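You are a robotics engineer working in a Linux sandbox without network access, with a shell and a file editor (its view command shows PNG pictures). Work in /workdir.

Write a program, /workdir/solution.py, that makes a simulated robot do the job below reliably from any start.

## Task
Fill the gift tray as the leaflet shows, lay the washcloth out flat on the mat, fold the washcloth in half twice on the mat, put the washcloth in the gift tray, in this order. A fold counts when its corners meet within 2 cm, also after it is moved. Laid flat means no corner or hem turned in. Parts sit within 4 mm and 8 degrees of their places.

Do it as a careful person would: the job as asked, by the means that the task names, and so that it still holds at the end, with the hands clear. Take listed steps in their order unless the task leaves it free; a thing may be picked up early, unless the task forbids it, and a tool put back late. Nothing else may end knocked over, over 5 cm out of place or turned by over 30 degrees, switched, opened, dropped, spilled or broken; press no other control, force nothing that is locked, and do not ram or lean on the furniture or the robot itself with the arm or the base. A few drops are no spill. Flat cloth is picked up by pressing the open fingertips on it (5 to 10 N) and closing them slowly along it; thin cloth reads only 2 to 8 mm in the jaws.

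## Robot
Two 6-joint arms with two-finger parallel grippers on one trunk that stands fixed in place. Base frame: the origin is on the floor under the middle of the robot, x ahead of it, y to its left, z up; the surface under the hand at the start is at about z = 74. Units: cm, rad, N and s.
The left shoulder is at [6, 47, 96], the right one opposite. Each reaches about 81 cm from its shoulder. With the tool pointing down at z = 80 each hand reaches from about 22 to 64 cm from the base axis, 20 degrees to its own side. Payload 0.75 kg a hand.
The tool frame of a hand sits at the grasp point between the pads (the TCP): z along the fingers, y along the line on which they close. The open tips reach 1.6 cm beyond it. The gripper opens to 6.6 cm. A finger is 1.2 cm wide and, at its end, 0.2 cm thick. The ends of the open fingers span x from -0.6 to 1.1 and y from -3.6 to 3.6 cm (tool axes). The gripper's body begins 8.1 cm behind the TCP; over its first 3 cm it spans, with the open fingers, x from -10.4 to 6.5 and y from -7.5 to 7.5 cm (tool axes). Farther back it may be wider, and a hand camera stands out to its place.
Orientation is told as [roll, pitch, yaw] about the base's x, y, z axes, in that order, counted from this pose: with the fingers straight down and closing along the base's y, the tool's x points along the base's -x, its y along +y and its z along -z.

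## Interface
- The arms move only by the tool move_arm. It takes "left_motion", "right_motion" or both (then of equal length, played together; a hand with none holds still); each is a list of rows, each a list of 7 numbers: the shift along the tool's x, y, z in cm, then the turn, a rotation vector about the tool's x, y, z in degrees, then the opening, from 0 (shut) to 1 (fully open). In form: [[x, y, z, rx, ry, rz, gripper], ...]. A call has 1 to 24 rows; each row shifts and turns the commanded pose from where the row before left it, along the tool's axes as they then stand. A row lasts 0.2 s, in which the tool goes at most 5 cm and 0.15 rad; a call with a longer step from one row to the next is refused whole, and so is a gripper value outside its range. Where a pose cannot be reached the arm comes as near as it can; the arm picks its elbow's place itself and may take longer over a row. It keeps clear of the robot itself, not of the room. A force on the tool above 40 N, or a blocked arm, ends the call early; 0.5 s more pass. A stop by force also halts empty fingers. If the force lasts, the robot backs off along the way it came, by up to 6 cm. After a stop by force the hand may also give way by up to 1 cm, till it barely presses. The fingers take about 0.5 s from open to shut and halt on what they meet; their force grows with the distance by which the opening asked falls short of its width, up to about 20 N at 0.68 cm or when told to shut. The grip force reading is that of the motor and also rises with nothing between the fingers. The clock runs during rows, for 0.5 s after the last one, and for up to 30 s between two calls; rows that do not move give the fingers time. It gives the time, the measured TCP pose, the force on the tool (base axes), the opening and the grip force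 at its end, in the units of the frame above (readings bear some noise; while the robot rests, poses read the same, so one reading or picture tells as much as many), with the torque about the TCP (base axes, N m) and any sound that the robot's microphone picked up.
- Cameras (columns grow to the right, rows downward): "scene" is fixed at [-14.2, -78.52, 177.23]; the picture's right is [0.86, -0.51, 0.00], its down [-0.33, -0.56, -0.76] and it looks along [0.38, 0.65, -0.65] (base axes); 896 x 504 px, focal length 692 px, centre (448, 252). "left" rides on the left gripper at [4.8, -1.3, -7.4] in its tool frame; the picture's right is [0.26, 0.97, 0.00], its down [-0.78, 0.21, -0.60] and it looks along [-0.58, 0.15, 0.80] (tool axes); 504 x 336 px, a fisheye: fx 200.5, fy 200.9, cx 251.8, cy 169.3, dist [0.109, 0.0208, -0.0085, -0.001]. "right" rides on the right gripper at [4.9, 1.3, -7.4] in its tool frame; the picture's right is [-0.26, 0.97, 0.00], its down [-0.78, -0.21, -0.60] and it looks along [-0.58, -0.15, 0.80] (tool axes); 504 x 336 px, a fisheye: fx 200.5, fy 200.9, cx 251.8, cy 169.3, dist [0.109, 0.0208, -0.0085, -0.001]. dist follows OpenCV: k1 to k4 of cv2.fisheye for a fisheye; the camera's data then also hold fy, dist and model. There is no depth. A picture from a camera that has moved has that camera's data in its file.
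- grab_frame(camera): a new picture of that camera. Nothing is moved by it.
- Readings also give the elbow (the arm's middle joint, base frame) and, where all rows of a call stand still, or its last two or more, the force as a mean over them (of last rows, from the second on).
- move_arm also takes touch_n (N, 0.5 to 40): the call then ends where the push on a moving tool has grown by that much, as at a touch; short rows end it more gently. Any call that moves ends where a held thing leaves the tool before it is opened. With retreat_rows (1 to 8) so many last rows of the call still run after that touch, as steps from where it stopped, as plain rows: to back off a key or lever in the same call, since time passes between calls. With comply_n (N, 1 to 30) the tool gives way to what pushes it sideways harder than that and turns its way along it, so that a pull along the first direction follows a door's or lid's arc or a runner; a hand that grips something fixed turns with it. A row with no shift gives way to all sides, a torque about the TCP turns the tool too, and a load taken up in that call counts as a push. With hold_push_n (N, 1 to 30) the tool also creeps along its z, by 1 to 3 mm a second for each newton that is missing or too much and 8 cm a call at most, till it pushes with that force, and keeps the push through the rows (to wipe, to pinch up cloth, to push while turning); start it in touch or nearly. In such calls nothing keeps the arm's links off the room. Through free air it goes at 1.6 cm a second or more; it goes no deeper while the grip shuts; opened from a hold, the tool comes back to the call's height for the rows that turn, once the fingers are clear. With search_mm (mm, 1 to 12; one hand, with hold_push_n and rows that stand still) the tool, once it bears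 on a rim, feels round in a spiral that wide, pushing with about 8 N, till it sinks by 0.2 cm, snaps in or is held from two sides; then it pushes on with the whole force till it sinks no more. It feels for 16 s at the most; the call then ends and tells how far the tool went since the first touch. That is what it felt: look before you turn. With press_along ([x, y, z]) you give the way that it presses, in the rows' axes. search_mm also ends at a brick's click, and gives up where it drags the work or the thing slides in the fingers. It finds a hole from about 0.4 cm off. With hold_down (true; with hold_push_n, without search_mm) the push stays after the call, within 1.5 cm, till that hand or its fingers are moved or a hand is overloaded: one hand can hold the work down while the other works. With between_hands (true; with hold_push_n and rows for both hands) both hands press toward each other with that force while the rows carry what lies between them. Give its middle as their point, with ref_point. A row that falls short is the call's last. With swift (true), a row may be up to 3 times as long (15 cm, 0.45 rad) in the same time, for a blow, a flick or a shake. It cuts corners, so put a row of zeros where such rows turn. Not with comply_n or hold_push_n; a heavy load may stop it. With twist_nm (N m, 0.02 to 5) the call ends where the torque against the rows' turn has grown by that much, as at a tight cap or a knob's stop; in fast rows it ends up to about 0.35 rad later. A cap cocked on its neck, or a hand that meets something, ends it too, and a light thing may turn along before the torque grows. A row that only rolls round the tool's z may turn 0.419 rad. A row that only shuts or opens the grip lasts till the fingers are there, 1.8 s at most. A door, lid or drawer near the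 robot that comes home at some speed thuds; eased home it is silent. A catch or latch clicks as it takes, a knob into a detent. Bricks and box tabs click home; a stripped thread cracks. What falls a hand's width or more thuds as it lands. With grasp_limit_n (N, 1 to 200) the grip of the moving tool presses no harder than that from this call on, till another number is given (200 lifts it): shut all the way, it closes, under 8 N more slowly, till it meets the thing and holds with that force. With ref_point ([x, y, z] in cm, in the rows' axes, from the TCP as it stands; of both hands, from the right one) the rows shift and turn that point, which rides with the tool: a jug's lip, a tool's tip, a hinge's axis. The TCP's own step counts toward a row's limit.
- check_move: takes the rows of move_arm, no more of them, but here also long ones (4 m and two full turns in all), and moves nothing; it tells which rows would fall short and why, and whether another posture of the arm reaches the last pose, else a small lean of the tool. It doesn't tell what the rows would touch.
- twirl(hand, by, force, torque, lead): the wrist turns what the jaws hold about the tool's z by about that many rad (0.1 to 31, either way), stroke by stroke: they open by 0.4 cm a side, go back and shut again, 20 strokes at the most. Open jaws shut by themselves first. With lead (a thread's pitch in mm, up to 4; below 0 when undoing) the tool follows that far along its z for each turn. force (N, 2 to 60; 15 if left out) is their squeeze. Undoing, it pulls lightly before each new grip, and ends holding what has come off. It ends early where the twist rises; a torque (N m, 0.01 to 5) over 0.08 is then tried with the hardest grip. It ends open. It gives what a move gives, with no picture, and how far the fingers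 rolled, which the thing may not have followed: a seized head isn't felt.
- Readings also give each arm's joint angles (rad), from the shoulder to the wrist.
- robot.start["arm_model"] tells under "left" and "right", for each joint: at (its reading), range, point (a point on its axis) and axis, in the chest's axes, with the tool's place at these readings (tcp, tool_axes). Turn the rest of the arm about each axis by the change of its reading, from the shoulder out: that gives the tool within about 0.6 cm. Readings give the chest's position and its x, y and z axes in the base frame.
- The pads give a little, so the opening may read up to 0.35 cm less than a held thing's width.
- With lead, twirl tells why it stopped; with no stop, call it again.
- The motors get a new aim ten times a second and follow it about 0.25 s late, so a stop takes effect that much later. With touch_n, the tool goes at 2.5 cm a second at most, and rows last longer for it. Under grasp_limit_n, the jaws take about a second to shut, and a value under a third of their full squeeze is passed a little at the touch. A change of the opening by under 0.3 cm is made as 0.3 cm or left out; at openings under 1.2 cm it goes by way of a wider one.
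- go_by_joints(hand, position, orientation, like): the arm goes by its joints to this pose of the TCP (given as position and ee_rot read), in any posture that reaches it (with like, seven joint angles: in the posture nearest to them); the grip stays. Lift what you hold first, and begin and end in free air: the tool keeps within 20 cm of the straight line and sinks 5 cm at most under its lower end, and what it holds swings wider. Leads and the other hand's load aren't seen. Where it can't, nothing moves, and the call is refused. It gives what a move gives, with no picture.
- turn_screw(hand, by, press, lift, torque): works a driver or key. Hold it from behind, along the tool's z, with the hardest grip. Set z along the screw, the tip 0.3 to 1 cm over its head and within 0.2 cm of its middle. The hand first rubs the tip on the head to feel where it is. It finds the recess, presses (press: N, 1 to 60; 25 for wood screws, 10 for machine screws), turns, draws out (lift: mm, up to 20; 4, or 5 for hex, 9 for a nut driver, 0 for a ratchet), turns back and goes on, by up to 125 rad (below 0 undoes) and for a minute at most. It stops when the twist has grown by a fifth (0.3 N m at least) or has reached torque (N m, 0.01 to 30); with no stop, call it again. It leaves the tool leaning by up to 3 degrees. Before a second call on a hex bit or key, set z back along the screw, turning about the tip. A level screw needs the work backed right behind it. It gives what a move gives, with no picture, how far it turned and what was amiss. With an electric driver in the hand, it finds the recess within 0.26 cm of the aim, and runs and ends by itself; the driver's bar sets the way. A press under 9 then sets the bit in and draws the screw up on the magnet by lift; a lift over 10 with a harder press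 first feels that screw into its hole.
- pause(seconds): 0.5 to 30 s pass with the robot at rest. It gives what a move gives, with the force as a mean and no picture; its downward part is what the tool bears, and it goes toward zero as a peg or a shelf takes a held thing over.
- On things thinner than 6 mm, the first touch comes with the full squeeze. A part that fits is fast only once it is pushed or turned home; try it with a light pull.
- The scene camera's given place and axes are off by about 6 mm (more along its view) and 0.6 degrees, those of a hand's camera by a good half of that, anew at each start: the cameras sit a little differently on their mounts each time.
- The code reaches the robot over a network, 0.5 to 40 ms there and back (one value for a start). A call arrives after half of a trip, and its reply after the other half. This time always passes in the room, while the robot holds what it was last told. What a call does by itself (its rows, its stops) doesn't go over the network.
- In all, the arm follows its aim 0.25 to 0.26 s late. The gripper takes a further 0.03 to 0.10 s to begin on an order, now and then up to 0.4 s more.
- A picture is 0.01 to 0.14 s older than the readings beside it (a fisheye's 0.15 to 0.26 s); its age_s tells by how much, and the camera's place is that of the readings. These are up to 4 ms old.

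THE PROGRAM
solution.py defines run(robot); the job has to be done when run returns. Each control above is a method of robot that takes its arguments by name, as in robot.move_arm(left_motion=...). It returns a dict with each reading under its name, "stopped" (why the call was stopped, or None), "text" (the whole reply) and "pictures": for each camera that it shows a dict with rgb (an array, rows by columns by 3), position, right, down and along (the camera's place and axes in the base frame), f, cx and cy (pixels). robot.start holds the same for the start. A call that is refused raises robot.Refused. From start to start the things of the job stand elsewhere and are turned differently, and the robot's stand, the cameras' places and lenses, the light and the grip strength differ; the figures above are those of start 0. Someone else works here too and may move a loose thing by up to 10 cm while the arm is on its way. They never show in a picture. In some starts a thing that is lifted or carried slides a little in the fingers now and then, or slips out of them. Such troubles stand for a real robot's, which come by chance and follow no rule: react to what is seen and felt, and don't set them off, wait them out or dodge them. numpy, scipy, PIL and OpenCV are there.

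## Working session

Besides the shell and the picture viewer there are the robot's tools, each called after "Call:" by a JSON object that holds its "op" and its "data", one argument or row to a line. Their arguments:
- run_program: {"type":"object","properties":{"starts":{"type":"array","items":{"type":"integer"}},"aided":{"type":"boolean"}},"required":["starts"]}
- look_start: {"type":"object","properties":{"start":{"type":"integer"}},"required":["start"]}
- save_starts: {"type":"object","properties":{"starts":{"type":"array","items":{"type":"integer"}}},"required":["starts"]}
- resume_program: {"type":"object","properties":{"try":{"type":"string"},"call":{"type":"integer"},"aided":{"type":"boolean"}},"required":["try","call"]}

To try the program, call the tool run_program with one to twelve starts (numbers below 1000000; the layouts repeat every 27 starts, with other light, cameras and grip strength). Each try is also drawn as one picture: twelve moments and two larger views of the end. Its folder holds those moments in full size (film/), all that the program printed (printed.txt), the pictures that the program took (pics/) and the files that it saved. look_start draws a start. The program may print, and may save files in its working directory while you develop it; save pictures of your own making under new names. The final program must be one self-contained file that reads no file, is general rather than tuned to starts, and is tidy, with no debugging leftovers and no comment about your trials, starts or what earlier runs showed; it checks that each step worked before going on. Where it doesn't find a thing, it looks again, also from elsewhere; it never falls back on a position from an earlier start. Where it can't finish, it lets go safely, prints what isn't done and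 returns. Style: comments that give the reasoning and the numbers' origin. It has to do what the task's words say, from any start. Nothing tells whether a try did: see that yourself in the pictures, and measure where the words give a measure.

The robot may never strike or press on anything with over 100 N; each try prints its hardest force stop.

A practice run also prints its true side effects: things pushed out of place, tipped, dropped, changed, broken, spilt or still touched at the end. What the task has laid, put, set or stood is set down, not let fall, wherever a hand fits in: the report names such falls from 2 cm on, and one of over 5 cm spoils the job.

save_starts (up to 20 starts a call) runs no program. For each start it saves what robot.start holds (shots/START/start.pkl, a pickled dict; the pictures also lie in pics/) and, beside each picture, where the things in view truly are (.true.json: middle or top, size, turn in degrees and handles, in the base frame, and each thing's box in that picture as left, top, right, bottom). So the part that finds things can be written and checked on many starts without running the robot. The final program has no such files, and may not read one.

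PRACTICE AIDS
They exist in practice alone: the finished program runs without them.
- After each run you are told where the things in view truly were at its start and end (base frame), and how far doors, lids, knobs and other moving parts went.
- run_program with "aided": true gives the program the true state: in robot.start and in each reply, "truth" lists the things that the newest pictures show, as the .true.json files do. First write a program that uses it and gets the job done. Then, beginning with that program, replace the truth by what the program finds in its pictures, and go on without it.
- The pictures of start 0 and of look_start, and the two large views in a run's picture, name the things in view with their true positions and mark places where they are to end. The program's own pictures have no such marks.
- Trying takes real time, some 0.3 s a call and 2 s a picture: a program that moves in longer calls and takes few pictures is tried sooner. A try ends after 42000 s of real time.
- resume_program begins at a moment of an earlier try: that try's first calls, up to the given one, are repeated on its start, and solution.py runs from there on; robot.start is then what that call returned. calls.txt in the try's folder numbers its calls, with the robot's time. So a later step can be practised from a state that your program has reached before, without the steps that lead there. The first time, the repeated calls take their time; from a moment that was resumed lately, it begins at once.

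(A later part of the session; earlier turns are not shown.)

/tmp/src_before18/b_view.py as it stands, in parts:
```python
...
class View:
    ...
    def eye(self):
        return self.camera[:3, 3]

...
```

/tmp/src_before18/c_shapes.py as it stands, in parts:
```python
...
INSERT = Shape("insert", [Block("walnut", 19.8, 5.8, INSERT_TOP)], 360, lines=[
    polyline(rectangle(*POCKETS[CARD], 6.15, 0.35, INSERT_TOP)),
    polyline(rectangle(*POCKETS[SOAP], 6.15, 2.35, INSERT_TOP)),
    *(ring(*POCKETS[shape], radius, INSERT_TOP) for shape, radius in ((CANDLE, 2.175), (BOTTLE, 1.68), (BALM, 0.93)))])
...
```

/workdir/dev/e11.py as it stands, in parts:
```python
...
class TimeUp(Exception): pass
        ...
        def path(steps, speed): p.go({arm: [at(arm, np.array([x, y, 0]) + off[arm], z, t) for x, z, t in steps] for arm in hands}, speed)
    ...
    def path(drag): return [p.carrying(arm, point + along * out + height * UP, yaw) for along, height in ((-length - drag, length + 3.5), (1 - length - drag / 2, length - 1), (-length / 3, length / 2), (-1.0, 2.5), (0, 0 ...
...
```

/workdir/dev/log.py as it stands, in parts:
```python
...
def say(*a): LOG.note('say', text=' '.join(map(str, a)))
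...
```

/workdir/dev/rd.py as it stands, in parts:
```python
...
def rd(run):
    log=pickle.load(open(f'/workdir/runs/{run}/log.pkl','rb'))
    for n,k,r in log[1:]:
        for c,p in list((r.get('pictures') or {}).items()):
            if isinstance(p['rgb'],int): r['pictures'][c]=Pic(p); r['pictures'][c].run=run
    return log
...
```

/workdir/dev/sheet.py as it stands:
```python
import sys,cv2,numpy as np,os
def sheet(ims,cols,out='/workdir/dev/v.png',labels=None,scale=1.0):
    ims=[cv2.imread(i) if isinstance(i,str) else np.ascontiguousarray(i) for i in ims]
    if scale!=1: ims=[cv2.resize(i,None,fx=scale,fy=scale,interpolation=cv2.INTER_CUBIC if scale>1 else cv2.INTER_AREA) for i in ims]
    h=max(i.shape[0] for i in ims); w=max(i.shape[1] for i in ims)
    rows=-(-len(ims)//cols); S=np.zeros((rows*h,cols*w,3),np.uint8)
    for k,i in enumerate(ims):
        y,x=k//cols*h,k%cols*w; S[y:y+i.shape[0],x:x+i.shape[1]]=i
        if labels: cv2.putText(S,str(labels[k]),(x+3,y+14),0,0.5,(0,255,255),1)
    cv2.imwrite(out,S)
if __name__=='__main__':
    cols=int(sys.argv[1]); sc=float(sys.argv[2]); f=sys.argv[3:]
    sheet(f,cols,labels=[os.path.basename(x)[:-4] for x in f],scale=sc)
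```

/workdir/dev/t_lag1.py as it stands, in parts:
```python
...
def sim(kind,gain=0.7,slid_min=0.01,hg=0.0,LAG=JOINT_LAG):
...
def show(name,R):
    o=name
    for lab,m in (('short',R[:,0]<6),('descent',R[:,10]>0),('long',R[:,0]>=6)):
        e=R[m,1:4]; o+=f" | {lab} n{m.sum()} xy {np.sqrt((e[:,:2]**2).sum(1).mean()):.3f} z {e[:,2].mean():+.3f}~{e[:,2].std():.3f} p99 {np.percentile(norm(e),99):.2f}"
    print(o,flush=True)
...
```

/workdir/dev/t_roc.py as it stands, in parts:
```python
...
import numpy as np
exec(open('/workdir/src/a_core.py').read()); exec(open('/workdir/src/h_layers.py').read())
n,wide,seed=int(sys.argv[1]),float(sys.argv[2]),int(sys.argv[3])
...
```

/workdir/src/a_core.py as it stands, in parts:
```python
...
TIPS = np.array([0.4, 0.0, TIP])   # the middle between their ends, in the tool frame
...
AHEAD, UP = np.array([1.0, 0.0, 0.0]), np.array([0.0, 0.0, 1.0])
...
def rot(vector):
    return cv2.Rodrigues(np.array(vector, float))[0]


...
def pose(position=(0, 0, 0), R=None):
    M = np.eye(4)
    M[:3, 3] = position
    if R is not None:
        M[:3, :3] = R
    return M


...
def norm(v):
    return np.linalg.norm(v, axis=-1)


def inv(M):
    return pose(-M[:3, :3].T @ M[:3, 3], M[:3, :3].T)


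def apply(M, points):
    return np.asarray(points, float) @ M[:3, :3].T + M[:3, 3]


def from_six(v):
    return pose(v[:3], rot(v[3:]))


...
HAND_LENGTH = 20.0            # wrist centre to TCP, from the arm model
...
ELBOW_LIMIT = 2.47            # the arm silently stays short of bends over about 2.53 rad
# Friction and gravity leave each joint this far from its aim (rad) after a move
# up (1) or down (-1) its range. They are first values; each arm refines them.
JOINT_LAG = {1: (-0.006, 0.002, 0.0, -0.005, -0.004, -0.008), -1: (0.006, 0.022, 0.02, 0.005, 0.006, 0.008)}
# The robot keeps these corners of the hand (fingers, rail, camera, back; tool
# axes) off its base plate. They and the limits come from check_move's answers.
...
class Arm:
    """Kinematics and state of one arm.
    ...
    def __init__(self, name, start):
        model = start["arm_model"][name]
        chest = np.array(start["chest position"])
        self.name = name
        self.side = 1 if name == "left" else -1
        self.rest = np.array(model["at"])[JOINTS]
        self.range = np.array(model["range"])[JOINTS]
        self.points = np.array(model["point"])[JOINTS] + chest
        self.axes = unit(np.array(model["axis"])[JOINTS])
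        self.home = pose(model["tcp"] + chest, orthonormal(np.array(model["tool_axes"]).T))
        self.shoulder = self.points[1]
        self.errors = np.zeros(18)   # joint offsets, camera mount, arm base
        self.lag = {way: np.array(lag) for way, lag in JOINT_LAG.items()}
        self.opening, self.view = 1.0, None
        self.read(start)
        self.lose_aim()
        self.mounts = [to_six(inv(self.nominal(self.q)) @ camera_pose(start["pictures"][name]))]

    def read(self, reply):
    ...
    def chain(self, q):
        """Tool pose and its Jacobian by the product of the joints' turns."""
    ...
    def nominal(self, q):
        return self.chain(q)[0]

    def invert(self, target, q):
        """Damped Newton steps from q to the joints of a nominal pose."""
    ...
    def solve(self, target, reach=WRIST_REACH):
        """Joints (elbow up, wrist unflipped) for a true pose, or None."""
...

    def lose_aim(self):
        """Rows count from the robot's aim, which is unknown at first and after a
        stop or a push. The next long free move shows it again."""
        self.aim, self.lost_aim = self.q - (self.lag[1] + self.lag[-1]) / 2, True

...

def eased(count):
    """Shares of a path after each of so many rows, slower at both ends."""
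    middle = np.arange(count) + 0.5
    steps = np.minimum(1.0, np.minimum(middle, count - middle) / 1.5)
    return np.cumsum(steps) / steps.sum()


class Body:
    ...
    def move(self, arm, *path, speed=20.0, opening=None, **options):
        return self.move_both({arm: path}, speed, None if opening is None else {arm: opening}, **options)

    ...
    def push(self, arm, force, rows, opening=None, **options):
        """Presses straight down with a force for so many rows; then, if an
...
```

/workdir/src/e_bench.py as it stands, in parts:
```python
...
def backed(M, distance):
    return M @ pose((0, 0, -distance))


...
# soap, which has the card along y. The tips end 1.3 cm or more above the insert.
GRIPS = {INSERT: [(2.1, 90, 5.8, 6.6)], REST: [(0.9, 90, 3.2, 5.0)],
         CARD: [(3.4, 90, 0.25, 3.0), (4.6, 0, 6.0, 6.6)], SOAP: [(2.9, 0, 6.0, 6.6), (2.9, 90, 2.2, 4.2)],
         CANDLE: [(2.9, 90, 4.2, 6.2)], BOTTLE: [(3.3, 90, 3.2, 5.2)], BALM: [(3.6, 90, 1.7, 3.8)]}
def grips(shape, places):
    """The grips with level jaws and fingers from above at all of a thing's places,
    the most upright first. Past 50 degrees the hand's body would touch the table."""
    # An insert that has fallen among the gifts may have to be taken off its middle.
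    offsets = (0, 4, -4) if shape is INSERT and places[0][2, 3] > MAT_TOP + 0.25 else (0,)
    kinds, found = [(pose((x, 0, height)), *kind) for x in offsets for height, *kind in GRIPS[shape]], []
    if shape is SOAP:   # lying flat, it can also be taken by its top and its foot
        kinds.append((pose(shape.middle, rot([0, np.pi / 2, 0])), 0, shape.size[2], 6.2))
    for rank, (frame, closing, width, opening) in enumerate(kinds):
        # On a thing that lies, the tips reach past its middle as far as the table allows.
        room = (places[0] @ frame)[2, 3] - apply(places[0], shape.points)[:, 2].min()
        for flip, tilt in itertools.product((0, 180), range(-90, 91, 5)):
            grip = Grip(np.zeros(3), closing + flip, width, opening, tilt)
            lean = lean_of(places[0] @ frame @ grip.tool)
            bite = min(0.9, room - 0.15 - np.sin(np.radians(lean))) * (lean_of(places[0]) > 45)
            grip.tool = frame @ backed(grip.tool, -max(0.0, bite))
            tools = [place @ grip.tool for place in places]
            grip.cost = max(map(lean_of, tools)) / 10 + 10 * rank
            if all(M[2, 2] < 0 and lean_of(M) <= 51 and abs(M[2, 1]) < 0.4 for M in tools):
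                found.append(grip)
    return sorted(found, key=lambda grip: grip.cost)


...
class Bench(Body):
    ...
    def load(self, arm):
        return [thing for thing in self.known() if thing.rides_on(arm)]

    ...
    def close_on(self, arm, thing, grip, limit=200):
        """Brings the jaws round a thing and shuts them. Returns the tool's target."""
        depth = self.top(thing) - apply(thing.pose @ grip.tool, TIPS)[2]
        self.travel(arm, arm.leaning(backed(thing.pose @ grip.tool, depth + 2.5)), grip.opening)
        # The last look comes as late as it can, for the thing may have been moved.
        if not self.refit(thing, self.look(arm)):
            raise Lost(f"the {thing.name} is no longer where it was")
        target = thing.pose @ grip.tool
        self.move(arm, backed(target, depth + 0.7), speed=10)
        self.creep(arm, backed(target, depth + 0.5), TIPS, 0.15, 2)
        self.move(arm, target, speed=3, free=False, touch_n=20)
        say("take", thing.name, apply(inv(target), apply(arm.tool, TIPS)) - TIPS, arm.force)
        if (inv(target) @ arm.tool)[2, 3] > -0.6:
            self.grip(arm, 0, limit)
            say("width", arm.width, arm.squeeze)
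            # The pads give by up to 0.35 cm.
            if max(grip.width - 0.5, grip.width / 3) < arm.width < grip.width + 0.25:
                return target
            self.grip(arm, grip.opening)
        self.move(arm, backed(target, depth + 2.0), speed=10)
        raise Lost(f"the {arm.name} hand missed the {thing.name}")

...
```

```bash
cd /workdir; cat > dev/t_lag2.py <<'E'
exec(open('/workdir/dev/rd.py').read())
D=pickle.load(open('/tmp/lag.pkl','rb'))
def feats(a,q):
    M,J=a.chain(q); out=[]
    # torque of unit weights at: elbow, wrist centre, tool point (z=-10), tool x
    Ms=np.eye(4); pts=[];axs=[]
    for axis,point,angle in zip(a.axes,a.points,q-a.rest):
        axs.append(Ms[:3,:3]@axis); pts.append(apply(Ms,point)); R=rot(axis*angle); Ms=Ms@pose(point-R@point,R)
    pts=np.array(pts); axs=np.array(axs)
    for p,upto in ((pts[2],2),(apply(M,(0,0,-20)),3),(apply(M,(0,0,-10)),6),(apply(M,(10,0,-10)),6)):
        t=(axs*np.cross(p-pts,-UP)).sum(1); t[upto:]=0; out.append(t/30)
    return np.array(out).T
S=[]
for ri,(run,h,st,seq) in enumerate(D):
    a=Arm(h,st); seg=0
    for s in seq:
        if not s['rows']: continue
        aim0=a.aim.copy(); cmd=a.nominal(a.aim); aim=a.aim; rows=s['rows']; path=[aim]
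        for i,w in enumerate(rows):
            cmd=cmd@from_six(np.r_[w[:3],np.radians(w[3:6])])
            if i%4==3 or i>=len(rows)-3: aim=a.invert(cmd,aim); path.append(aim)
        dlast=path[-1]-path[max(0,len(path)-4)]; da=aim-aim0
        a.aim=aim; a.q=s['q']
        if s['stop'] or s['opt'].get('hold_push_n') or np.abs(a.q-a.aim).max()>0.12: a.lose_aim(); seg+=1; continue
        if np.abs(s['F']).max()>4.5: continue
        turned=s['q']-s['q0']; ok=(np.sign(turned)==np.sign(dlast))&(np.abs(turned)>0.008)&((np.abs(dlast)>0.02)|(len(rows)<4))
        M,J=a.chain(aim); T=np.eye(6); p=M[:3,3]-(40,0,85); T[:3,3:]=-np.array([[0,-p[2],p[1]],[p[2],0,-p[0]],[-p[1],p[0],0]])
        S.append(dict(ri=ri,seg=seg,lag=s['q']-aim,dir=np.sign(turned),ok=ok,G=np.linalg.solve(J,T),phi=feats(a,s['q']),q=s['q'],w=s['w'],speed=dlast,turned=turned,n=len(rows)))
pickle.dump(S,open('/tmp/lagS.pkl','wb')); print(len(S))
E
time python3 dev/t_lag2.py
cat > dev/t_lag3.py <<'E'
import pickle,numpy as np,scipy.sparse as sp,collections
from scipy.sparse.linalg import lsqr
np.set_printoptions(precision=1,suppress=True,linewidth=200)
S=pickle.load(open('/tmp/lagS.pkl','rb'))
segs=collections.defaultdict(list)
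for s in S: segs[s['ri'],s['seg']].append(s)
def fit(fn,names,sel=lambda k:True,show=True):
    XX=[];YY=[];JJ=[]
    for k,L in segs.items():
        if len(L)<12 or not sel(k): continue
        X=[];Y=[];G=[];Jn=[]
        for s in L:
            for j in np.flatnonzero(s['ok']):
                x=np.zeros((6,len(names))); x[j]=fn(s,j); X.append(x.ravel()); Y.append(s['lag'][j]); G.append(s['G'][j]); Jn.append(j)
        X,Y,G=map(np.array,(X,Y,G))
        if len(Y)<30: continue
        Q,_=np.linalg.qr(G); XX.append(X-Q@(Q.T@X)); YY.append(Y-Q@(Q.T@Y)); JJ+=Jn
    X,Y,JJ=np.vstack(XX),np.concatenate(YY),np.array(JJ); w=np.ones(len(Y))
    for _ in range(5):
        c=np.linalg.solve((X*w[:,None]).T@X+1e-2*np.eye(X.shape[1]),(X*w[:,None]).T@Y); r=Y-X@c; w=1/(1+(r/0.008)**2)
    if show:
        print(names); print(c.reshape(6,-1)*1e3); print('res mad',np.array([1.48*np.median(np.abs(r[JJ==j])) for j in range(6)])*1e3,'rms',np.array([r[JJ==j].std() for j in range(6)])*1e3)
    return c.reshape(6,-1)
if __name__=='__main__':
    fit(lambda s,j:[1,s['dir'][j]],['1','dir'])
    fit(lambda s,j:[1,s['dir'][j],*s['phi'][j]],['1','dir','elbow','wrist','hand','handx'])
    fit(lambda s,j:[1,s['dir'][j],*s['phi'][j],s['dir'][j]*abs(s['phi'][j][2]),s['dir'][j]*min(1,abs(s['speed'][j])/0.1),s['dir'][j]*min(1,abs(s['turned'][j])/0.05)],['1','dir','elbow','wrist','hand','handx','dir*load','dir*speed','dir*dist'])
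E
python3 dev/t_lag3.py
```

```text
12902
['1', 'dir']
[[  0.   -5.3]
 [ 15.6 -11.2]
 [ 10.   -7.9]
 [  0.6  -2.9]
 [  1.2  -1.7]
 [ -0.2  -5.6]]
res mad [3.5 5.9 6.  4.1 5.1 4.8] rms [4.3 7.4 7.3 4.4 5.4 5.1]
['1', 'dir', 'elbow', 'wrist', 'hand', 'handx']
[[  0.   -5.4   0.    0.    0.    0. ]
 [  4.  -13.   16.6  -6.7   9.4   0.4]
 [  0.6  -7.7   0.   12.   -1.2   0.2]
 [ -0.2  -2.3   0.    0.   31.2  -0.6]
 [ -0.6  -1.8   0.    0.   20.7   0.5]
 [  0.1  -5.6   0.    0.   -1.4   9.7]]
res mad [3.5 4.5 5.9 3.8 5.  4.8] rms [4.2 5.4 7.2 4.  5.3 5.1]
['1', 'dir', 'elbow', 'wrist', 'hand', 'handx', 'dir*load', 'dir*speed', 'dir*dist']
[[ 0.  -6.7  0.   0.   0.   0.   0.  -0.7  2. ]
 [-0.6 -1.1  6.3  7.   3.5  0.  -7.8 -1.7  1.5]
 [ 0.1 -5.6  0.   8.8  1.9  0.6 -3.3 -5.1  5.4]
 [-0.3 -0.7  0.   0.  20.  -1.  -3.1 -4.9  1.4]
 [-0.1 -2.   0.   0.  21.2  0.3 -2.9 -2.8  2.7]
 [ 0.1 -4.4  0.   0.  -1.4  2.7 -0.2 -5.2  3.3]]
res mad [3.5 4.  5.8 3.7 5.  4.7] rms [4.2 4.8 7.1 3.8 5.2 5. ]
real	0m46.482s
user	0m46.472s
sys	0m0.168s
```

```bash
cd /workdir; cat > dev/t_lag4.py <<'E'
exec(open('/workdir/dev/t_lag3.py').read().split("if __name__")[0])
fit(lambda s,j:[s['dir'][j],s['phi'][j][2],s['dir'][j]*abs(s['phi'][j][2])],['dir','hand','dir*load'])
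fit(lambda s,j:[1,s['dir'][j],s['phi'][j][2],s['dir'][j]*abs(s['phi'][j][2])],['1','dir','hand','dir*load'])
print('by arm/run')
for ri in range(36,54,3):
    c=fit(lambda s,j:[s['dir'][j],s['phi'][j][2]],['dir','hand'],lambda k:k[0]==ri,False); print(ri,c[:,0]*1e3,c[:,1]*1e3)
# residual vs size of move
fit(lambda s,j:[s['phi'][j][2]]+[s['dir'][j]*(lo<abs(s['turned'][j])<=hi) for lo,hi in ((0,.015),(.015,.03),(.03,.06),(.06,.15),(.15,.4),(.4,9))],['hand','.015','.03','.06','.15','.4','9'])
fit(lambda s,j:[s['phi'][j][2]]+[s['dir'][j]*(lo<abs(s['turned'][j])/s['n']<=hi) for lo,hi in ((0,.004),(.004,.008),(.008,.015),(.015,.03),(.03,.06),(.06,9))],['hand','per row .004','.008','.015','.03','.06','9'])
E
python3 dev/t_lag4.py
```

```text
['dir', 'hand', 'dir*load']
[[ -5.5   0.    0. ]
 [  1.6  13.   -9.2]
 [ -3.1  10.6  -5.2]
 [ -2.   32.1 -13.3]
 [ -1.7  22.5  -1.3]
 [ -5.7  -1.8  -1.3]]
res mad [3.5 4.1 5.9 3.9 5.  4.9] rms [4.2 5.  7.2 4.1 5.3 5.1]
['1', 'dir', 'hand', 'dir*load']
[[  0.   -5.5   0.    0. ]
 [ -5.6   0.2  15.9  -8.5]
 [  3.9  -4.    5.3  -4.2]
 [ -0.1  -2.   31.9 -12.2]
 [  1.2  -1.7  22.4  -1.1]
 [  0.1  -5.7  -1.5  -1.5]]
res mad [3.5 4.1 5.9 3.8 5.  4.8] rms [4.2 4.9 7.2 4.  5.3 5.1]
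by arm/run
36 [ -5.2 -11.5  -8.6  -2.2  -1.9  -4.6] [ 0.  14.4  9.7 60.1 38.  -0. ]
39 [ -3.9 -10.8  -8.3  -2.2  -2.1  -5.2] [ 0.  12.3 11.1 39.3 18.4 -0.1]
42 [ -4.2 -12.7  -8.1  -3.9  -2.3  -5.7] [ 0.  13.5 10.9 22.2 15.4  0.1]
45 [ -4.5 -12.5  -8.   -2.7  -2.5  -4.7] [ 0.  13.3  9.6 19.7 34.   0. ]
48 [ -7.8 -11.8  -7.7  -2.2  -1.4  -7.6] [ 0.  13.   9.3 45.7 22.9 -0.1]
51 [ -5.6 -12.3  -6.5  -1.6  -0.8  -6.3] [ 0.  14.3  8.9 37.5 33.3  0. ]
['hand', '.015', '.03', '.06', '.15', '.4', '9']
[[  0.   -6.2  -6.   -5.9  -5.1  -5.1  -6.2]
 [ 13.  -12.  -11.7 -12.6 -12.6 -11.6 -11.4]
 [ 10.3  -7.7  -7.8  -7.2  -6.2  -8.3  -8.9]
 [ 26.   -1.2  -1.1  -1.8  -2.7  -3.4  -4.3]
 [ 19.7  -2.   -1.7  -1.6  -1.   -1.7  -3.3]
 [ -1.4  -4.3  -4.5  -4.7  -4.9  -5.4  -6.6]]
res mad [3.5 4.9 5.9 3.7 5.  4.7] rms [4.2 5.8 7.2 4.  5.3 5. ]
['hand', 'per row .004', '.008', '.015', '.03', '.06', '9']
[[  0.   -6.8  -6.   -5.5  -6.   -4.7  -4.8]
 [ 13.  -13.5 -12.8 -12.4 -12.  -11.9 -10.4]
 [ 10.5  -7.6  -6.7  -6.6  -7.8  -8.4  -9.7]
 [ 25.5  -2.1  -1.4  -1.   -2.8  -4.   -4.8]
 [ 20.9  -1.5  -1.6  -1.5  -1.2  -1.9  -4.2]
 [ -1.4  -6.   -4.3  -4.4  -4.9  -5.5  -6.9]]
res mad [3.5 4.9 5.9 3.7 4.9 4.7] rms [4.1 5.7 7.2 3.9 5.2 5. ]
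```

```bash
cd /workdir; cat > dev/t_lag5.py <<'E'
exec(open('/workdir/dev/t_lag1.py').read().split("if __name__")[0])
SAG=np.array([0,13,10.5,25,21,0])*1e-3; FR=np.array([5.5,0,3,2,1.8,5])*1e-3; FL=np.array([0,8.2,5,0,0,0])*1e-3
def band(a,q):
    M,J=a.chain(q); load=-(J[2]+np.cross(J[3:].T,-10*M[:3,2])[:,2])/30
    return SAG*load,FR+FL*np.abs(load)
def simC(gain,cap,slid_min=0.008):
    res=[]
    for run,h,st,seq in D[::2]+D[1::4]:
        a=Arm(h,st); prevfree=True; a.aim=a.q-band(a,a.q)[0]
        for s in seq:
            if not s['rows']: a.q=s['q']; continue
            aim0=a.aim.copy(); cmd=a.nominal(a.aim); aim=a.aim; rows=s['rows']; path=[aim]
            for i,w in enumerate(rows):
                cmd=cmd@from_six(np.r_[w[:3],np.radians(w[3:6])])
                if i%4==3 or i>=len(rows)-3: aim=a.invert(cmd,aim); path.append(aim)
            da=aim-aim0; dlast=path[-1]-path[max(0,len(path)-3)]
            simple=(np.sign(da)==np.sign(dlast))|(np.abs(da)<0.003)
            free=np.abs(s['F']).max()<4.5 and not s['stop'] and not s['opt'].get('hold_push_n')
            sag,fr=band(a,aim)
            pred=np.clip(s['q0'],aim+sag-fr,aim+sag+fr)
            a.aim=aim; a.q=s['q']; turned=s['q']-s['q0']
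            if free and prevfree and simple.all() and not a.lost_aim and np.abs(da).max()>0.003:
                e=apply(a.nominal(s['q']),TIPS)-apply(a.nominal(pred),TIPS)
                res.append((norm((a.nominal(s['q'])-a.nominal(s['q0']))[:3,3]),*e,*(s['q']-pred),s['opt'].get('touch_n',0)==20,*s['q'],*np.sign(turned),np.abs(turned[5]),h=='right'))
            prevfree=free
            if s['stop'] or s['opt'].get('hold_push_n'): a.aim=a.q-sag; a.lost_aim=True; continue
            if not free: continue
            t=np.where(simple,turned,0); slid=np.abs(t)>slid_min
            surplus=(a.q-a.aim-sag+np.sign(t)*fr)*slid
            a.aim=a.aim+surplus-(0 if a.lost_aim else np.clip((1-gain)*surplus,-cap,cap))
            if a.lost_aim: a.lost_aim=slid.sum()<5
    return np.array(res)
D0=D; D=D0[::2]+D0[1::4]; show('A',sim('A')); D=D0
for g,cap in ((0.15,1),(0.3,1),(0.2,0.01),(0.4,0.006)): show(f'C{g},{cap}',simC(g,cap))
E
time python3 dev/t_lag5.py
```

```text
A | short n2261 xy 0.223 z -0.042~0.237 p99 1.04 | descent n143 xy 0.188 z -0.114~0.189 p99 0.85 | long n2506 xy 0.247 z -0.010~0.302 p99 1.12
C0.15,1 | short n2263 xy 0.183 z -0.024~0.142 p99 0.70 | descent n142 xy 0.148 z -0.091~0.128 p99 0.59 | long n2482 xy 0.176 z -0.011~0.147 p99 0.60
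C0.3,1 | short n2262 xy 0.183 z -0.018~0.142 p99 0.71 | descent n142 xy 0.155 z -0.087~0.126 p99 0.60 | long n2477 xy 0.182 z -0.010~0.153 p99 0.58
C0.2,0.01 | short n2263 xy 0.191 z -0.024~0.159 p99 0.78 | descent n142 xy 0.161 z -0.094~0.138 p99 0.68 | long n2471 xy 0.186 z -0.012~0.160 p99 0.64
C0.4,0.006 | short n2262 xy 0.192 z -0.015~0.160 p99 0.77 | descent n142 xy 0.173 z -0.090~0.146 p99 0.74 | long n2470 xy 0.199 z -0.007~0.168 p99 0.70
real	3m21.392s
user	3m21.462s
sys	0m0.100s
```

```bash
cd /workdir; grep -n "\.lag\|JOINT_LAG\|lose_aim\|\.aim" src/*.py dev/mock.py dev/t_mock18.py dev/t_mock7b.py dev/xc.py dev/e18.py | grep -v "^src/a_core" | cut -c1-170; cat dev/t_pics.py; python3 - <<'E'
exec(open('/workdir/dev/rd.py').read())
log=rd('029_start423'); print([k['n'] for n,k,r in log if n=='note' and k['tag']=='view' and 385<k['n']<480])
E
```

```text
dev/t_mock18.py:16:    for a in p.arms: a.lag={1:np.zeros(6),-1:np.zeros(6)}; a.lose_aim()
dev/t_mock7b.py:8:    for a in p.arms: a.lag={1:np.zeros(6),-1:np.zeros(6)}; a.lose_aim()
exec(open('/workdir/dev/rd.py').read())
log=rd(sys.argv[1]); ns=[int(a) for a in sys.argv[2:]]
S=[s for s in shots(log) if s[0] in ns]
sheet([s[2]['rgb'][:,:,::-1] for s in S],2 if len(S)<5 else 3,labels=[str(s[0]) for s in S],scale=1.0)
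[387, 390, 393, 397, 400, 403, 406, 409, 412, 415, 418, 421, 424, 427, 430, 433, 436, 439, 442, 445, 448, 451, 454, 457, 460, 463, 466, 469, 472, 475, 478]
```

```bash
cd /workdir; cat src/d_things.py; sed -n 55,97p src/c_shapes.py
```

```text
# ---------------------------------------------------------------------------
# Finding things: their colours give a rough pose, their edges the exact one
# ---------------------------------------------------------------------------

class Thing:
    """A shape and its pose, which rides with its carrier: a thing, a hand or None."""

    def __init__(self, shape):
        self.shape, self.name = shape, shape.name
        self.carrier = self.offset = None
        self.origin = self.held_width = None   # where it was taken from, and what the jaws then read
        self.seated, self.sweeps = False, 0

    def settle(self, M, carrier):
        self.carrier, self.offset = carrier, M if carrier is None else inv(carrier.pose) @ M

    def rides_on(self, carrier):
        return self.carrier is carrier or (isinstance(self.carrier, Thing) and self.carrier.rides_on(carrier))

    @property
    def pose(self):
        return self.offset if self.carrier is None else self.carrier.pose @ self.offset

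    @property
    def middle(self):
        return apply(self.pose, self.shape.middle)

    @property
    def points(self):
        return apply(self.pose, self.shape.points)


def lean_of(M):
    """Degrees between a pose's z and the vertical."""
    return np.degrees(np.arccos(min(1.0, abs(M[2, 2]))))


def level_grid(low, high, step, z):
    xs, ys = (np.arange(a, b + step / 2, step) for a, b in zip(low, high))
    return np.stack([*np.meshgrid(xs, ys, indexing="ij"), np.full((len(xs), len(ys)), z)], -1)


def votes(view, colour):
    """For a colour 1, for the bare ground -1, and less against for what may hide it."""
    ground = view.mask("table") | view.mask("mat")
    return np.select([view.mask(colour), ground, view.clear], [1.0, -1.0, -0.4], 0.0)


def candidates(shape, views, area):
    """The likeliest places in an area: spots of the thing's colour and size."""
    found = []
    # From straight above, the lip balm shows nothing but its cap.
    for part in shape.parts if shape is BALM else shape.parts[:1]:
        grid = level_grid(*area, 0.5, TABLE + part.points[:, 2].mean())
        seen = sum(view.at(view.clear, grid) for view in views)
        plan = sum(view.at(view.mask(part.colour), grid) for view in views) / (seen + 0.5)
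        sigma = np.sqrt(shape.size[0] * shape.size[1]) / 3 / 0.5
        blurred = [cv2.GaussianBlur(plan, (0, 0), k * sigma, borderType=cv2.BORDER_CONSTANT) for k in (1, 2.5)]
        score = blurred[0] - blurred[1]
        peaks = (score == cv2.dilate(score, disc(6))) & (score > max(0.01, 0.4 * score.max()))
        found += list(grid[peaks][np.argsort(-score[peaks])[:3]])
    return found


def match(shape, stance, views, centre, radius, yaws, floor):
    """Slides the thing's silhouettes, with a border that counts against, over the
    views' votes. Returns the best agreement (1 at most) and its pose."""
    step = np.clip(shape.size.max() / 40, 0.15, 0.3)
    level = floor + apply(stance, shape.middle)[2]
    half = int((norm(shape.size[:2]) / 2 + shape.size[2] + 1) / step)
    slack = int(radius / step)
    grid = level_grid(centre[:2] - (half + slack) * step, centre[:2] + (half + slack) * step, step, level)
    colours = {part.colour for part in shape.parts} - {None}
    plans = {(view, colour): view.at(votes(view, colour), grid) for view in views for colour in colours}
    best = (-np.inf, None)
    for yaw in yaws:
        M = upright(*centre[:2], floor, yaw) @ stance
        agreement = weight = 0.0
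        for (view, colour), plan in plans.items():
            own, other = np.zeros((2, 2 * half + 1, 2 * half + 1), np.uint8)
            for part in shape.parts:
                rays = apply(M, part.corners) - view.eye
                cast = view.eye + rays * ((level - view.eye[2]) / np.minimum(rays[:, 2:], -1.0))
                cells = np.int32(16 * ((cast[:, :2] - centre[:2]) / step + half)[:, ::-1])
                cv2.fillConvexPoly(own if part.colour == colour else other, cv2.convexHull(cells), 1, shift=4)
            template = (2 * np.float32(own) - cv2.dilate(own, disc(4))) * (1 - other)
            agreement = agreement + cv2.matchTemplate(plan, template, cv2.TM_CCORR)
            weight = weight + cv2.matchTemplate(np.float32(plan != 0), np.abs(template), cv2.TM_CCORR)
        # Half a silhouette is added, so that a glimpse cannot score high.
        score = agreement / (weight + 0.5 * np.abs(template).sum() + 1)
        cell = np.unravel_index(score.argmax(), score.shape)
        if score[cell] > best[0]:
            best = (score[cell], shifted(M, np.r_[(np.array(cell) - slack) * step, 0]))
    return best


def visible_edges(shape, M, view, others):
    """The edges that no part of the thing itself, or of another, hides from a view."""
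    edges = shape.edges(apply(inv(M), view.eye))
    points = apply(M, edges[:, :3])
    shown = view.at(view.clear, points) > 0.5
    for other, place in [(shape, M)] + [(thing.shape, thing.pose) for thing in others]:
        eye = apply(inv(place), view.eye)
        rays = apply(inv(place), points) - eye
        for part in other.parts:
            # Its own parts are shrunk, or they would hide their edges; others grow by their error.
            margin = -0.03 if other is shape else 0.08
            shown &= entry(eye, rays, part.solid + [0, 0, 0, margin]) > 1
    return edges[shown]


# How far a pose may be from the guess (cm and rad): resting on a support, in level
# axes, and held in the jaws, in the tool's axes, where it can slide and swivel.
RESTING = (1.0, 1.0, 0.2, 0.01, 0.01, 0.1)
HELD = (0.5, 0.1, 0.5, 0.015, 0.1, 0.02)
ASKEW = (0.7, 0.7, 0.4, 0.1, 0.1, 0.05)   # with one side on the rim of its seat
PROPPED = (1.0, 1.0, 1.0, 0.15, 0.15, 0.1)   # anyhow on other things


def fit_shape(shape, guess, views, others, reach=5.0, spread=RESTING, axes=None):
    """Fits a shape to the edges in views, from up to `reach` pixels away. Returns
    its pose, the share of its edge points that agree and their number."""
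    frame = pose(apply(guess, shape.middle)) if axes is None else axes
    in_frame, change = inv(frame) @ guess, np.eye(4)
    for reach in np.geomspace(reach, 1.5, 4):
        M, sightings, total = frame @ change @ in_frame, [], 0
        for view in views:
            edges = visible_edges(shape, M, view, others)
            points, pixels, normals = find_edges(view, M, edges, view.smooth, reach, least=7.0)
            sightings.append((view, frame, apply(in_frame, points), pixels, normals))
            total += len(edges)
        change, miss, _ = fit_edges(sightings, change, np.eye(4), spread, reach / 3)
    agreeing = (np.abs(miss) < 0.8).sum()
    return frame @ change @ in_frame, agreeing / (total + 10), agreeing


def facing(view, point, within=60.0):
    return norm(point - view.eye) < within and view.at(view.lens, np.array([point]))[0] > 0.5


def nearest_views(views, point):
    return sorted((view for view in views if facing(view, point)), key=lambda view: norm(view.eye - point))[:4]


def askew_fits(shape, seat, views, others):
    """Scored poses of a part that hangs in its seat, with one side on the rim."""
    fits = []
    for way, rise in itertools.product(range(0, 360, 90 if shape.period else 60), (0.45, 0.8)):
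        half = min(np.abs(heading(way)) @ shape.size, shape.size[:2].max()) / 2
        guess = seat @ pose(UP * (POCKET_DEPTH - rise), rot(heading(way + 90) * min(0.45, rise / half)))
        M, share, _ = fit_shape(shape, guess, views, others, 9.0, ASKEW)
        agreement, _ = match(shape, pose(R=M[:3, :3]), views, M[:3, 3], 0.3, [0], M[2, 3])
        fits.append((agreement + share - 0.1, M))   # in doubt, a part stands straight
    return fits


def propped_fits(shape, rough, views, others):
    """Scored poses of a thing that has fallen onto others, and lies higher and aslant."""
    fits, middle = [], pose(apply(rough, shape.middle))
    slants = [np.zeros(3)] + [0.2 * heading(yaw_of(rough) + turn) for turn in range(0, 360, 90)]
    for lift, slant in itertools.product((1.0, 3.0, 5.0), slants):
        stance = middle @ pose(UP * lift, rot(slant)) @ inv(middle) @ rough
        _, M = match(shape, pose(R=stance[:3, :3]), views, stance[:3, 3], 3.0, [0], stance[2, 3])
        M, share, _ = fit_shape(shape, M, views, others, 9.0, PROPPED)
        agreement, _ = match(shape, pose(R=M[:3, :3]), views, M[:3, 3], 0.3, [0], M[2, 3])
        fits.append((agreement + share - 0.07, M))
    return fits


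def search(shape, views, others, area, floors=(TABLE + 0.25,), last=None, seat=None, fallen=False):
    """The pose of a shape somewhere in an area (lowest and highest x, y), or None. Its
    last known pose, if it stood upright, is always among those tried, and so is its seat."""
    hits, fits = [], []
    if seat is not None and nearest_views(views, seat[:3, 3]):
        fits = askew_fits(shape, seat, nearest_views(views, seat[:3, 3]), others)
    if last is not None and lean_of(last) < 10 and nearest_views(views, last[:3, 3]):
        level = upright(*last[:2, 3], min(floors, key=lambda floor: abs(floor - last[2, 3])), yaw_of(last))
        hits.append((1.0, level, np.eye(4), shape.period, nearest_views(views, last[:3, 3])))
    for centre in candidates(shape, views, area):
        near = nearest_views(views, centre)
        for stance, floor in itertools.product(shape.stances if near else [], floors):
            turns = 180 if shape.period else 360 * (abs(stance[2, 2]) < 0.9)
            agreement, M = match(shape, stance, near, centre, 2 + shape.size.max() / 4, range(0, max(turns, 1), 15), floor)
            hits.append((agreement, M @ inv(stance), stance, turns, near))
            if shape is TRAY:   # nearly square, so a quarter turn may score better by chance
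                hits.append((agreement, M @ upright(0, 0, 0, 90), stance, turns, near))
    for _, base, stance, turns, near in sorted(hits, key=lambda hit: -hit[0])[:5]:
        yaws = yaw_of(base) + (np.arange(-9, 10, 1.5) if turns else np.zeros(1))
        agreement, rough = match(shape, stance, near, base[:3, 3], 1.5, yaws, base[2, 3])
        # A silhouette may be the same after half a turn; inner edges tell which is right.
        for turn in range(0, max(shape.period, 1), 180) if agreement > 0.15 else []:
            M, share, _ = fit_shape(shape, rough @ upright(0, 0, 0, turn), near, others)
            fits.append((agreement + share, M))
    # True poses score 0.3 to 0.65 by colour and 0.6 to 0.95 by edges.
    score, M = max(fits, key=lambda fit: fit[0], default=(0, None))
    if fallen and M is not None and score < 1.3:
        for turn in range(0, max(shape.period, 1), 180):
            fits += propped_fits(shape, M @ upright(0, 0, 0, turn), nearest_views(views, M[:3, 3]) or views, others)
        score, M = max(fits, key=lambda fit: fit[0])
    search.last = (score, 0)
    return M if score > 0.8 else None
class Shape:
    """`parts` are convex; `lines` are edges beyond (or, with own_edges off, in place
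    of) theirs. `period` is the turn after which it looks the same, 0 if round."""

    def __init__(self, name, parts, period, lines=(), own_edges=True, topples=False):
        self.name, self.parts, self.period = name, parts, period
        self.lines, self.own_edges = list(lines), own_edges
        self.points = np.vstack([part.points for part in parts])
        self.low, self.high = self.points.min(0), self.points.max(0)
        self.size, self.middle = self.high - self.low, (self.low + self.high) / 2
        # The ways in which it can rest, each with its middle over the origin.
        turns = [(0, 0, 0)] + [(0, 90, 0)] * topples + [(90, 0, 0)] * (topples and period > 0)
        self.stances = []
        for turn in turns:
            R = rot(np.radians(turn))
            self.stances.append(pose(UP * (np.abs(R) @ self.size)[2] / 2 - R @ self.middle, R))

    def edges(self, eye):
        return np.vstack([part.edges(eye) for part in self.parts if self.own_edges] + self.lines)


TRAY_FLOOR, TRAY_RIM, INSERT_TOP, POCKET_DEPTH = 0.5, 2.4, 3.0, 1.6
TRAY = Shape("tray", [Block("any wood", 21.2, 27.6, TRAY_FLOOR)]
             + [Block("any wood", 0.6, 27.6, TRAY_RIM, x=x) for x in (-10.3, 10.3)]
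             + [Block("any wood", 21.2, 0.6, TRAY_RIM, y=y) for y in (-13.5, 13.5)]
             + [Block("any wood", 0.6, 0.6, TRAY_RIM, x, 6.9) for x in (-9.7, 9.7)], 180, own_edges=False,
             lines=[polyline(rectangle(0, 0, *size), 0.4)
                    for size in ((21.2, 27.6, 0), (21.2, 27.6, TRAY_RIM), (20.0, 26.4, TRAY_RIM))])
CANDLE = Shape("candle", [Drum("purple", 4.2, 0, 5.0)], 0, topples=True)
BOTTLE = Shape("bottle", [Drum("pink", 3.2, 0, 5.5), Drum(None, 2.4, 6.0, 7.2)], 0, topples=True)
BALM = Shape("lip balm", [Drum("blue", 1.6, 0, 4.6), Drum("white", 1.7, 4.6, 6.4)], 0, topples=True)
SOAP = Shape("soap", [Block("yellow", 6.0, 2.2, 4.8)], 180, topples=True)
CARD = Shape("card", [Block("white", 6.0, 0.25, 7.0)], 180)
REST = Shape("card rest", [Block("wood", 7.4, 3.2, 2.6)], 180)
# Where the leaflet puts the parts: the insert behind the tray's two stops with
# its slot toward the end wall, and the gifts in the pockets of the insert.
BAY = pose((0, 10.2, TRAY_FLOOR))
POCKETS = {CARD: (-1.07, 1.65), SOAP: (-1.07, -1.0), CANDLE: (-7.16, 0.0), BOTTLE: (4.58, 0.0), BALM: (8.25, 0.0)}
INSERT = Shape("insert", [Block("walnut", 19.8, 5.8, INSERT_TOP)], 360, lines=[
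    polyline(rectangle(*POCKETS[CARD], 6.15, 0.35, INSERT_TOP)),
    polyline(rectangle(*POCKETS[SOAP], 6.15, 2.35, INSERT_TOP)),
    *(ring(*POCKETS[shape], radius, INSERT_TOP) for shape, radius in ((CANDLE, 2.175), (BOTTLE, 1.68), (BALM, 0.93)))])
SEATS = {shape: pose((*place, INSERT_TOP - POCKET_DEPTH)) for shape, place in POCKETS.items()} | {INSERT: BAY}
```

```bash
cd /workdir; python3 dev/t_pics.py 029_start423 393 397 400 403 409 427
```

```text
(no output)
```

View /workdir/dev/v.png

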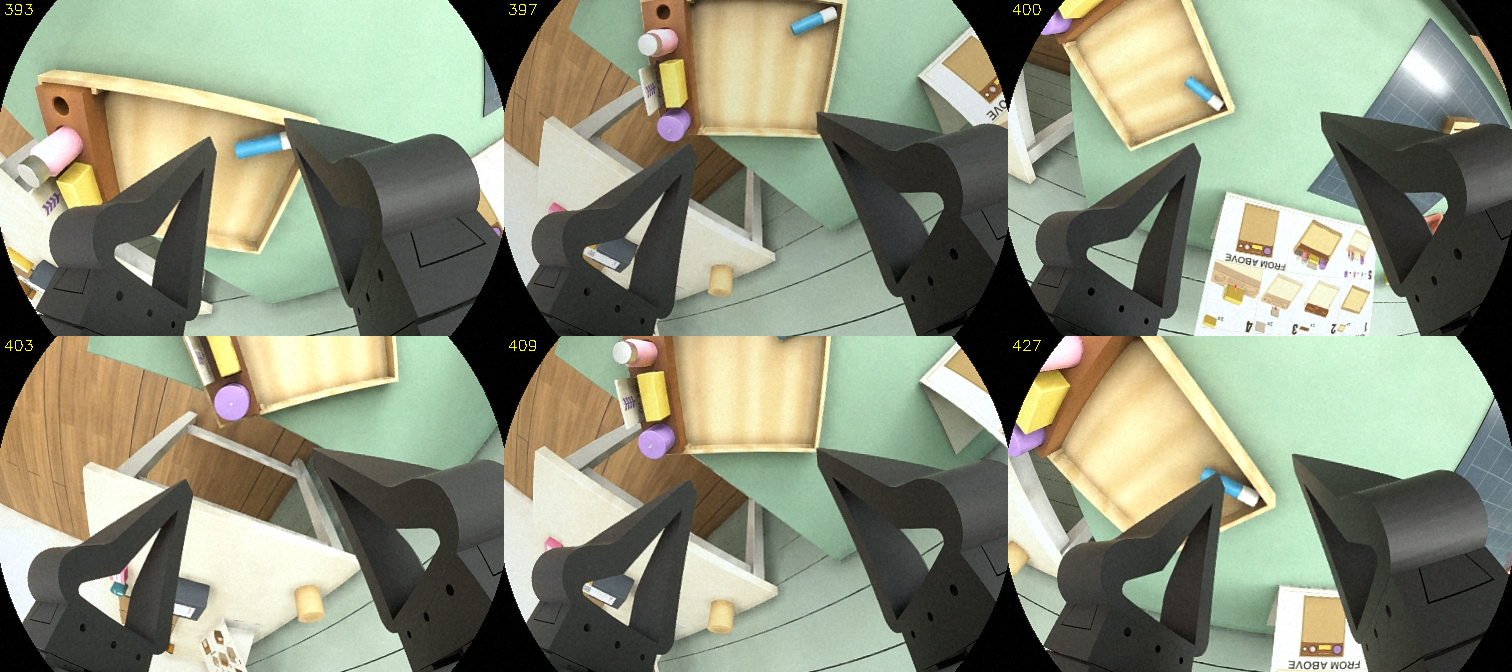

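```bash
cd /workdir; cp -r src src_029; python3 - <<'E'
import re
p='src/a_core.py'; s=open(p).read()
old=s[s.index("# Friction and gravity leave each joint"):s.index("# The robot keeps these corners")]
s=s.replace(old,'''# A joint rests off its aim (rad): it sags, and friction stops it short. The sag and a part of the
# friction grow with the lever on which the hand hangs from it. Fitted to the readings of free moves.
JOINT_FRICTION = np.array([5.5, 0, 3, 2, 1.8, 5]) / 1000
SAG_PER_CM, FRICTION_PER_CM = np.array([[0, 13, 10.5, 25, 21, 0], [0, 8.2, 5, 0, 0, 0]]) / 30000
''')
s=s.replace("        self.lag = {way: np.array(lag) for way, lag in JOINT_LAG.items()}\n","")
old=s[s.index("    def lose_aim(self):"):s.index("def eased(count)")]
s=s.replace(old,'''    def lag(self, q, ways):
        """How far from their aim the joints rest at q, after sliding up (1) or down (-1) their range."""
        M, J = self.chain(q)
        levers = np.cross(J[3:].T, M[:3, 2] * HAND_LENGTH / 2)[:, 2] - J[2]
        return SAG_PER_CM * levers - ways * (JOINT_FRICTION + FRICTION_PER_CM * np.abs(levers))

    def lose_aim(self):
        """Rows count from the robot's aim, which is unknown at first and after a
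        stop or a push. The next long free move shows it again."""
        self.aim, self.lost_aim = self.q - self.lag(self.q, 0), True

    def aim_for(self, q, q_from):
        """The aim that friction turns into the joints q, coming from q_from."""
        return q - np.where(np.abs(q - q_from) > 0.002, self.lag(q, np.sign(q - q_from)), self.q - self.aim)

    def learn(self, turned):
        """After a free move, the joints that slid show where the aim is. Each move scatters
        by 0.005 rad, so while the aim is about known, it is corrected by a quarter only."""
        slid = np.abs(turned) > 0.008
        surplus = (self.q - self.aim - self.lag(self.q, np.sign(turned))) * slid
        lost = self.lost_aim or np.abs(surplus).max() > 0.04
        self.aim, self.lost_aim = self.aim + surplus * (1.0 if lost else 0.25), lost and slid.sum() < 5


''')
open(p,'w').write(s)

p='src/e_bench.py'; s=open(p).read()
s=s.replace('''        self.move(arm, target, speed=3, free=False, touch_n=20)
        say("take",''','''        arrived = self.move(arm, target, speed=3, free=False, touch_n=20)
        # Too deep a grip would bring the fingertips down on the rim of the thing's seat, or into it.
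        excess = (inv(target) @ arm.tool)[2, 3]
        if arrived and (excess > 0.22 or excess < -0.4 and norm(arm.force) < 5):
            say("excess", excess)
            self.move(arm, backed(target, 0.6 * excess), speed=3, free=False, touch_n=20)
        say("take",''')
s=s.replace("GRIPS = {INSERT: [(2.1, 90, 5.8, 6.6)]","GRIPS = {INSERT: [(2.2, 90, 5.8, 6.6)]")
s=s.replace('''        kinds.append((pose(shape.middle, rot([0, np.pi / 2, 0])), 0, shape.size[2], 6.2))
''','''        kinds.append((pose(shape.middle, rot([0, np.pi / 2, 0])), 0, shape.size[2], 6.2))
    elif not shape.period and min(map(lean_of, places)) > 45:   # a drum may have rolled up to a wall
        height, closing, width, _ = GRIPS[shape][0]
        kinds += [(pose((0, 0, height + along)), closing, width, width + 0.9) for along in (0, -1.3, 1.3, -2.2)]
''')
open(p,'w').write(s)
for p in ('dev/t_mock18.py','dev/t_mock7b.py'):
    s=open(p).read(); s=s.replace("a.lag={1:np.zeros(6),-1:np.zeros(6)}; a.lose_aim()","a.lag=lambda q,w:np.zeros(6); a.lose_aim()"); open(p,'w').write(s)
E
cat dev/t_mock7b.py | cut -c1-260
```

```text
import sys,os,time; sys.path.insert(0,'/workdir/dev'); sys.path.insert(0,'/workdir'); os.chdir('/tmp')
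import solution as S, numpy as np, traceback
from mock import Mock
from truth import truth
N=[int(a) for a in sys.argv[1:]] or range(27)
for n in N:
    m=Mock(S,n); S.LOG=S.Logged(m); S.G=np.eye(4); p=S.Packer(S.LOG); p.mat=S.upright(*S.LOG.truth['mat']['top'],0)
    for a in p.arms: a.lag=lambda q,w:np.zeros(6); a.lose_aim()
    T=p.things; missing=[sh.name for sh in T if S.TN[sh.name] not in S.LOG.truth]
    if missing: print(n,'missing',missing); continue
    for sh in (S.TRAY,S.INSERT,S.REST): T[sh].settle(S.tpose(sh.name),None)
    for sh in S.GIFTS: T[sh].settle(S.tpose(sh.name),T[S.TRAY])
    T[S.CARD].settle(S.tpose('card'),T[S.REST])
    w=S.LOG.truth.get('washcloth')
    if w: 
        import cv2
        hull=np.float32(w['corners'])[:,:2].copy(); g=S.level_grid((19,-70),(70,70),1.0,0).reshape(-1,3)
        g=g[[cv2.pointPolygonTest(hull,(float(x),float(y)),False)>0 for x,y,_ in g]]; p.cloth_points=np.vstack([g+[0,0,z] for z in (74.5,76,77.5)])
    def look(a):
        a.view=S.View(m.start['pictures'][a.name],a.tool@a.mount(),a); return a.view
    p.look=look; p.refit=lambda *a:True; p.find=lambda *a,**k:[]; p.spot=lambda *a,**k:True; p.seated=lambda *a:True
    ev=[]
    close=p.close_on
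    def co(arm,thing,g,limit=200):
        m.held[arm.name]=g.width-0.05
        ev.append(f'{arm.name[0]}:{thing.name[:6]}'+(f'/{g.cost:.1f}' if g.cost>0.4 else '')); return close(arm,thing,g,limit)
    p.close_on=co
    sd=p.set_down; p.set_down=lambda a,t,g:(ev.append(f'>{g[0,3]:.0f},{g[1,3]:.0f},{S.yaw_of(g):.0f}'),sd(a,t,g))
    po=p.shove; p.shove=lambda i,g:(ev.append(f'push {i.pose[0,3]:.1f}>{g[0,3]:.1f}'),po(i,g))
    lo=p.lookout
    def lk(a,t,h,mo):
        r=lo(a,t,h,mo); o=(S.inv(mo)@r)[:3,3]; ev.append(f'({o[0]:.0f},{o[1]:.0f}{"h" if o[2]>3 else ""})'); return r
    p.lookout=lk
    ev.append('shift '+str(p.tray_shift()[:2])); t0=time.process_time()
    LY=os.environ.get('LY')
    if LY:
        sh={'c':S.CANDLE,'b':S.BOTTLE,'l':S.BALM,'s':S.SOAP}[LY[0]]; pk=p.pack
        def pack(shape):
            if shape is sh and not hasattr(p,'done'):
                p.done=1; rng=np.random.default_rng(n+int(LY[2:] or 0)); 
                for _ in range(100):
                    loc=rng.uniform((-7,-10,0.5),(7,4,0.5)) if LY[1]=='t' else rng.uniform((-14,17,0),(14,22,0))
                    M=T[S.TRAY].pose@S.upright(*loc,rng.uniform(0,360))@sh.stances[-1]
                    o=p.obstacles(T[sh]); o=o[o[:,2]>74.8]
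                    if S.cdist(S.apply(M,sh.points),o).min()>0.3: break
                T[sh].settle(M,T[S.TRAY] if LY[1]=='t' else None); ev.clear(); ev.append(f'LYING {loc[:2].round()} at {M[:2,3].round()}')
                r=pk(shape); raise S.Trouble('done')
            return pk(shape)
        p.pack=pack
    p.drops=__import__("copy").copy({k:list(v) for k,v in S.DROPS.get(n,{}).items()}) if os.environ.get("DR") else {}
    try: p.fill_tray()
    except Exception as e: ev.append('EXC '+(repr(e) if isinstance(e,S.Trouble) else traceback.format_exc()[-600:]))
    print(n,' '.join(ev),'t',round(m.t),'cpu',round(time.process_time()-t0),[e[1]['text'] for e in S.LOG.log if e[0]=='note' and ('LOST' in e[1].get('text','') or 'fake' in e[1].get('text',''))][:8],flush=True)
```

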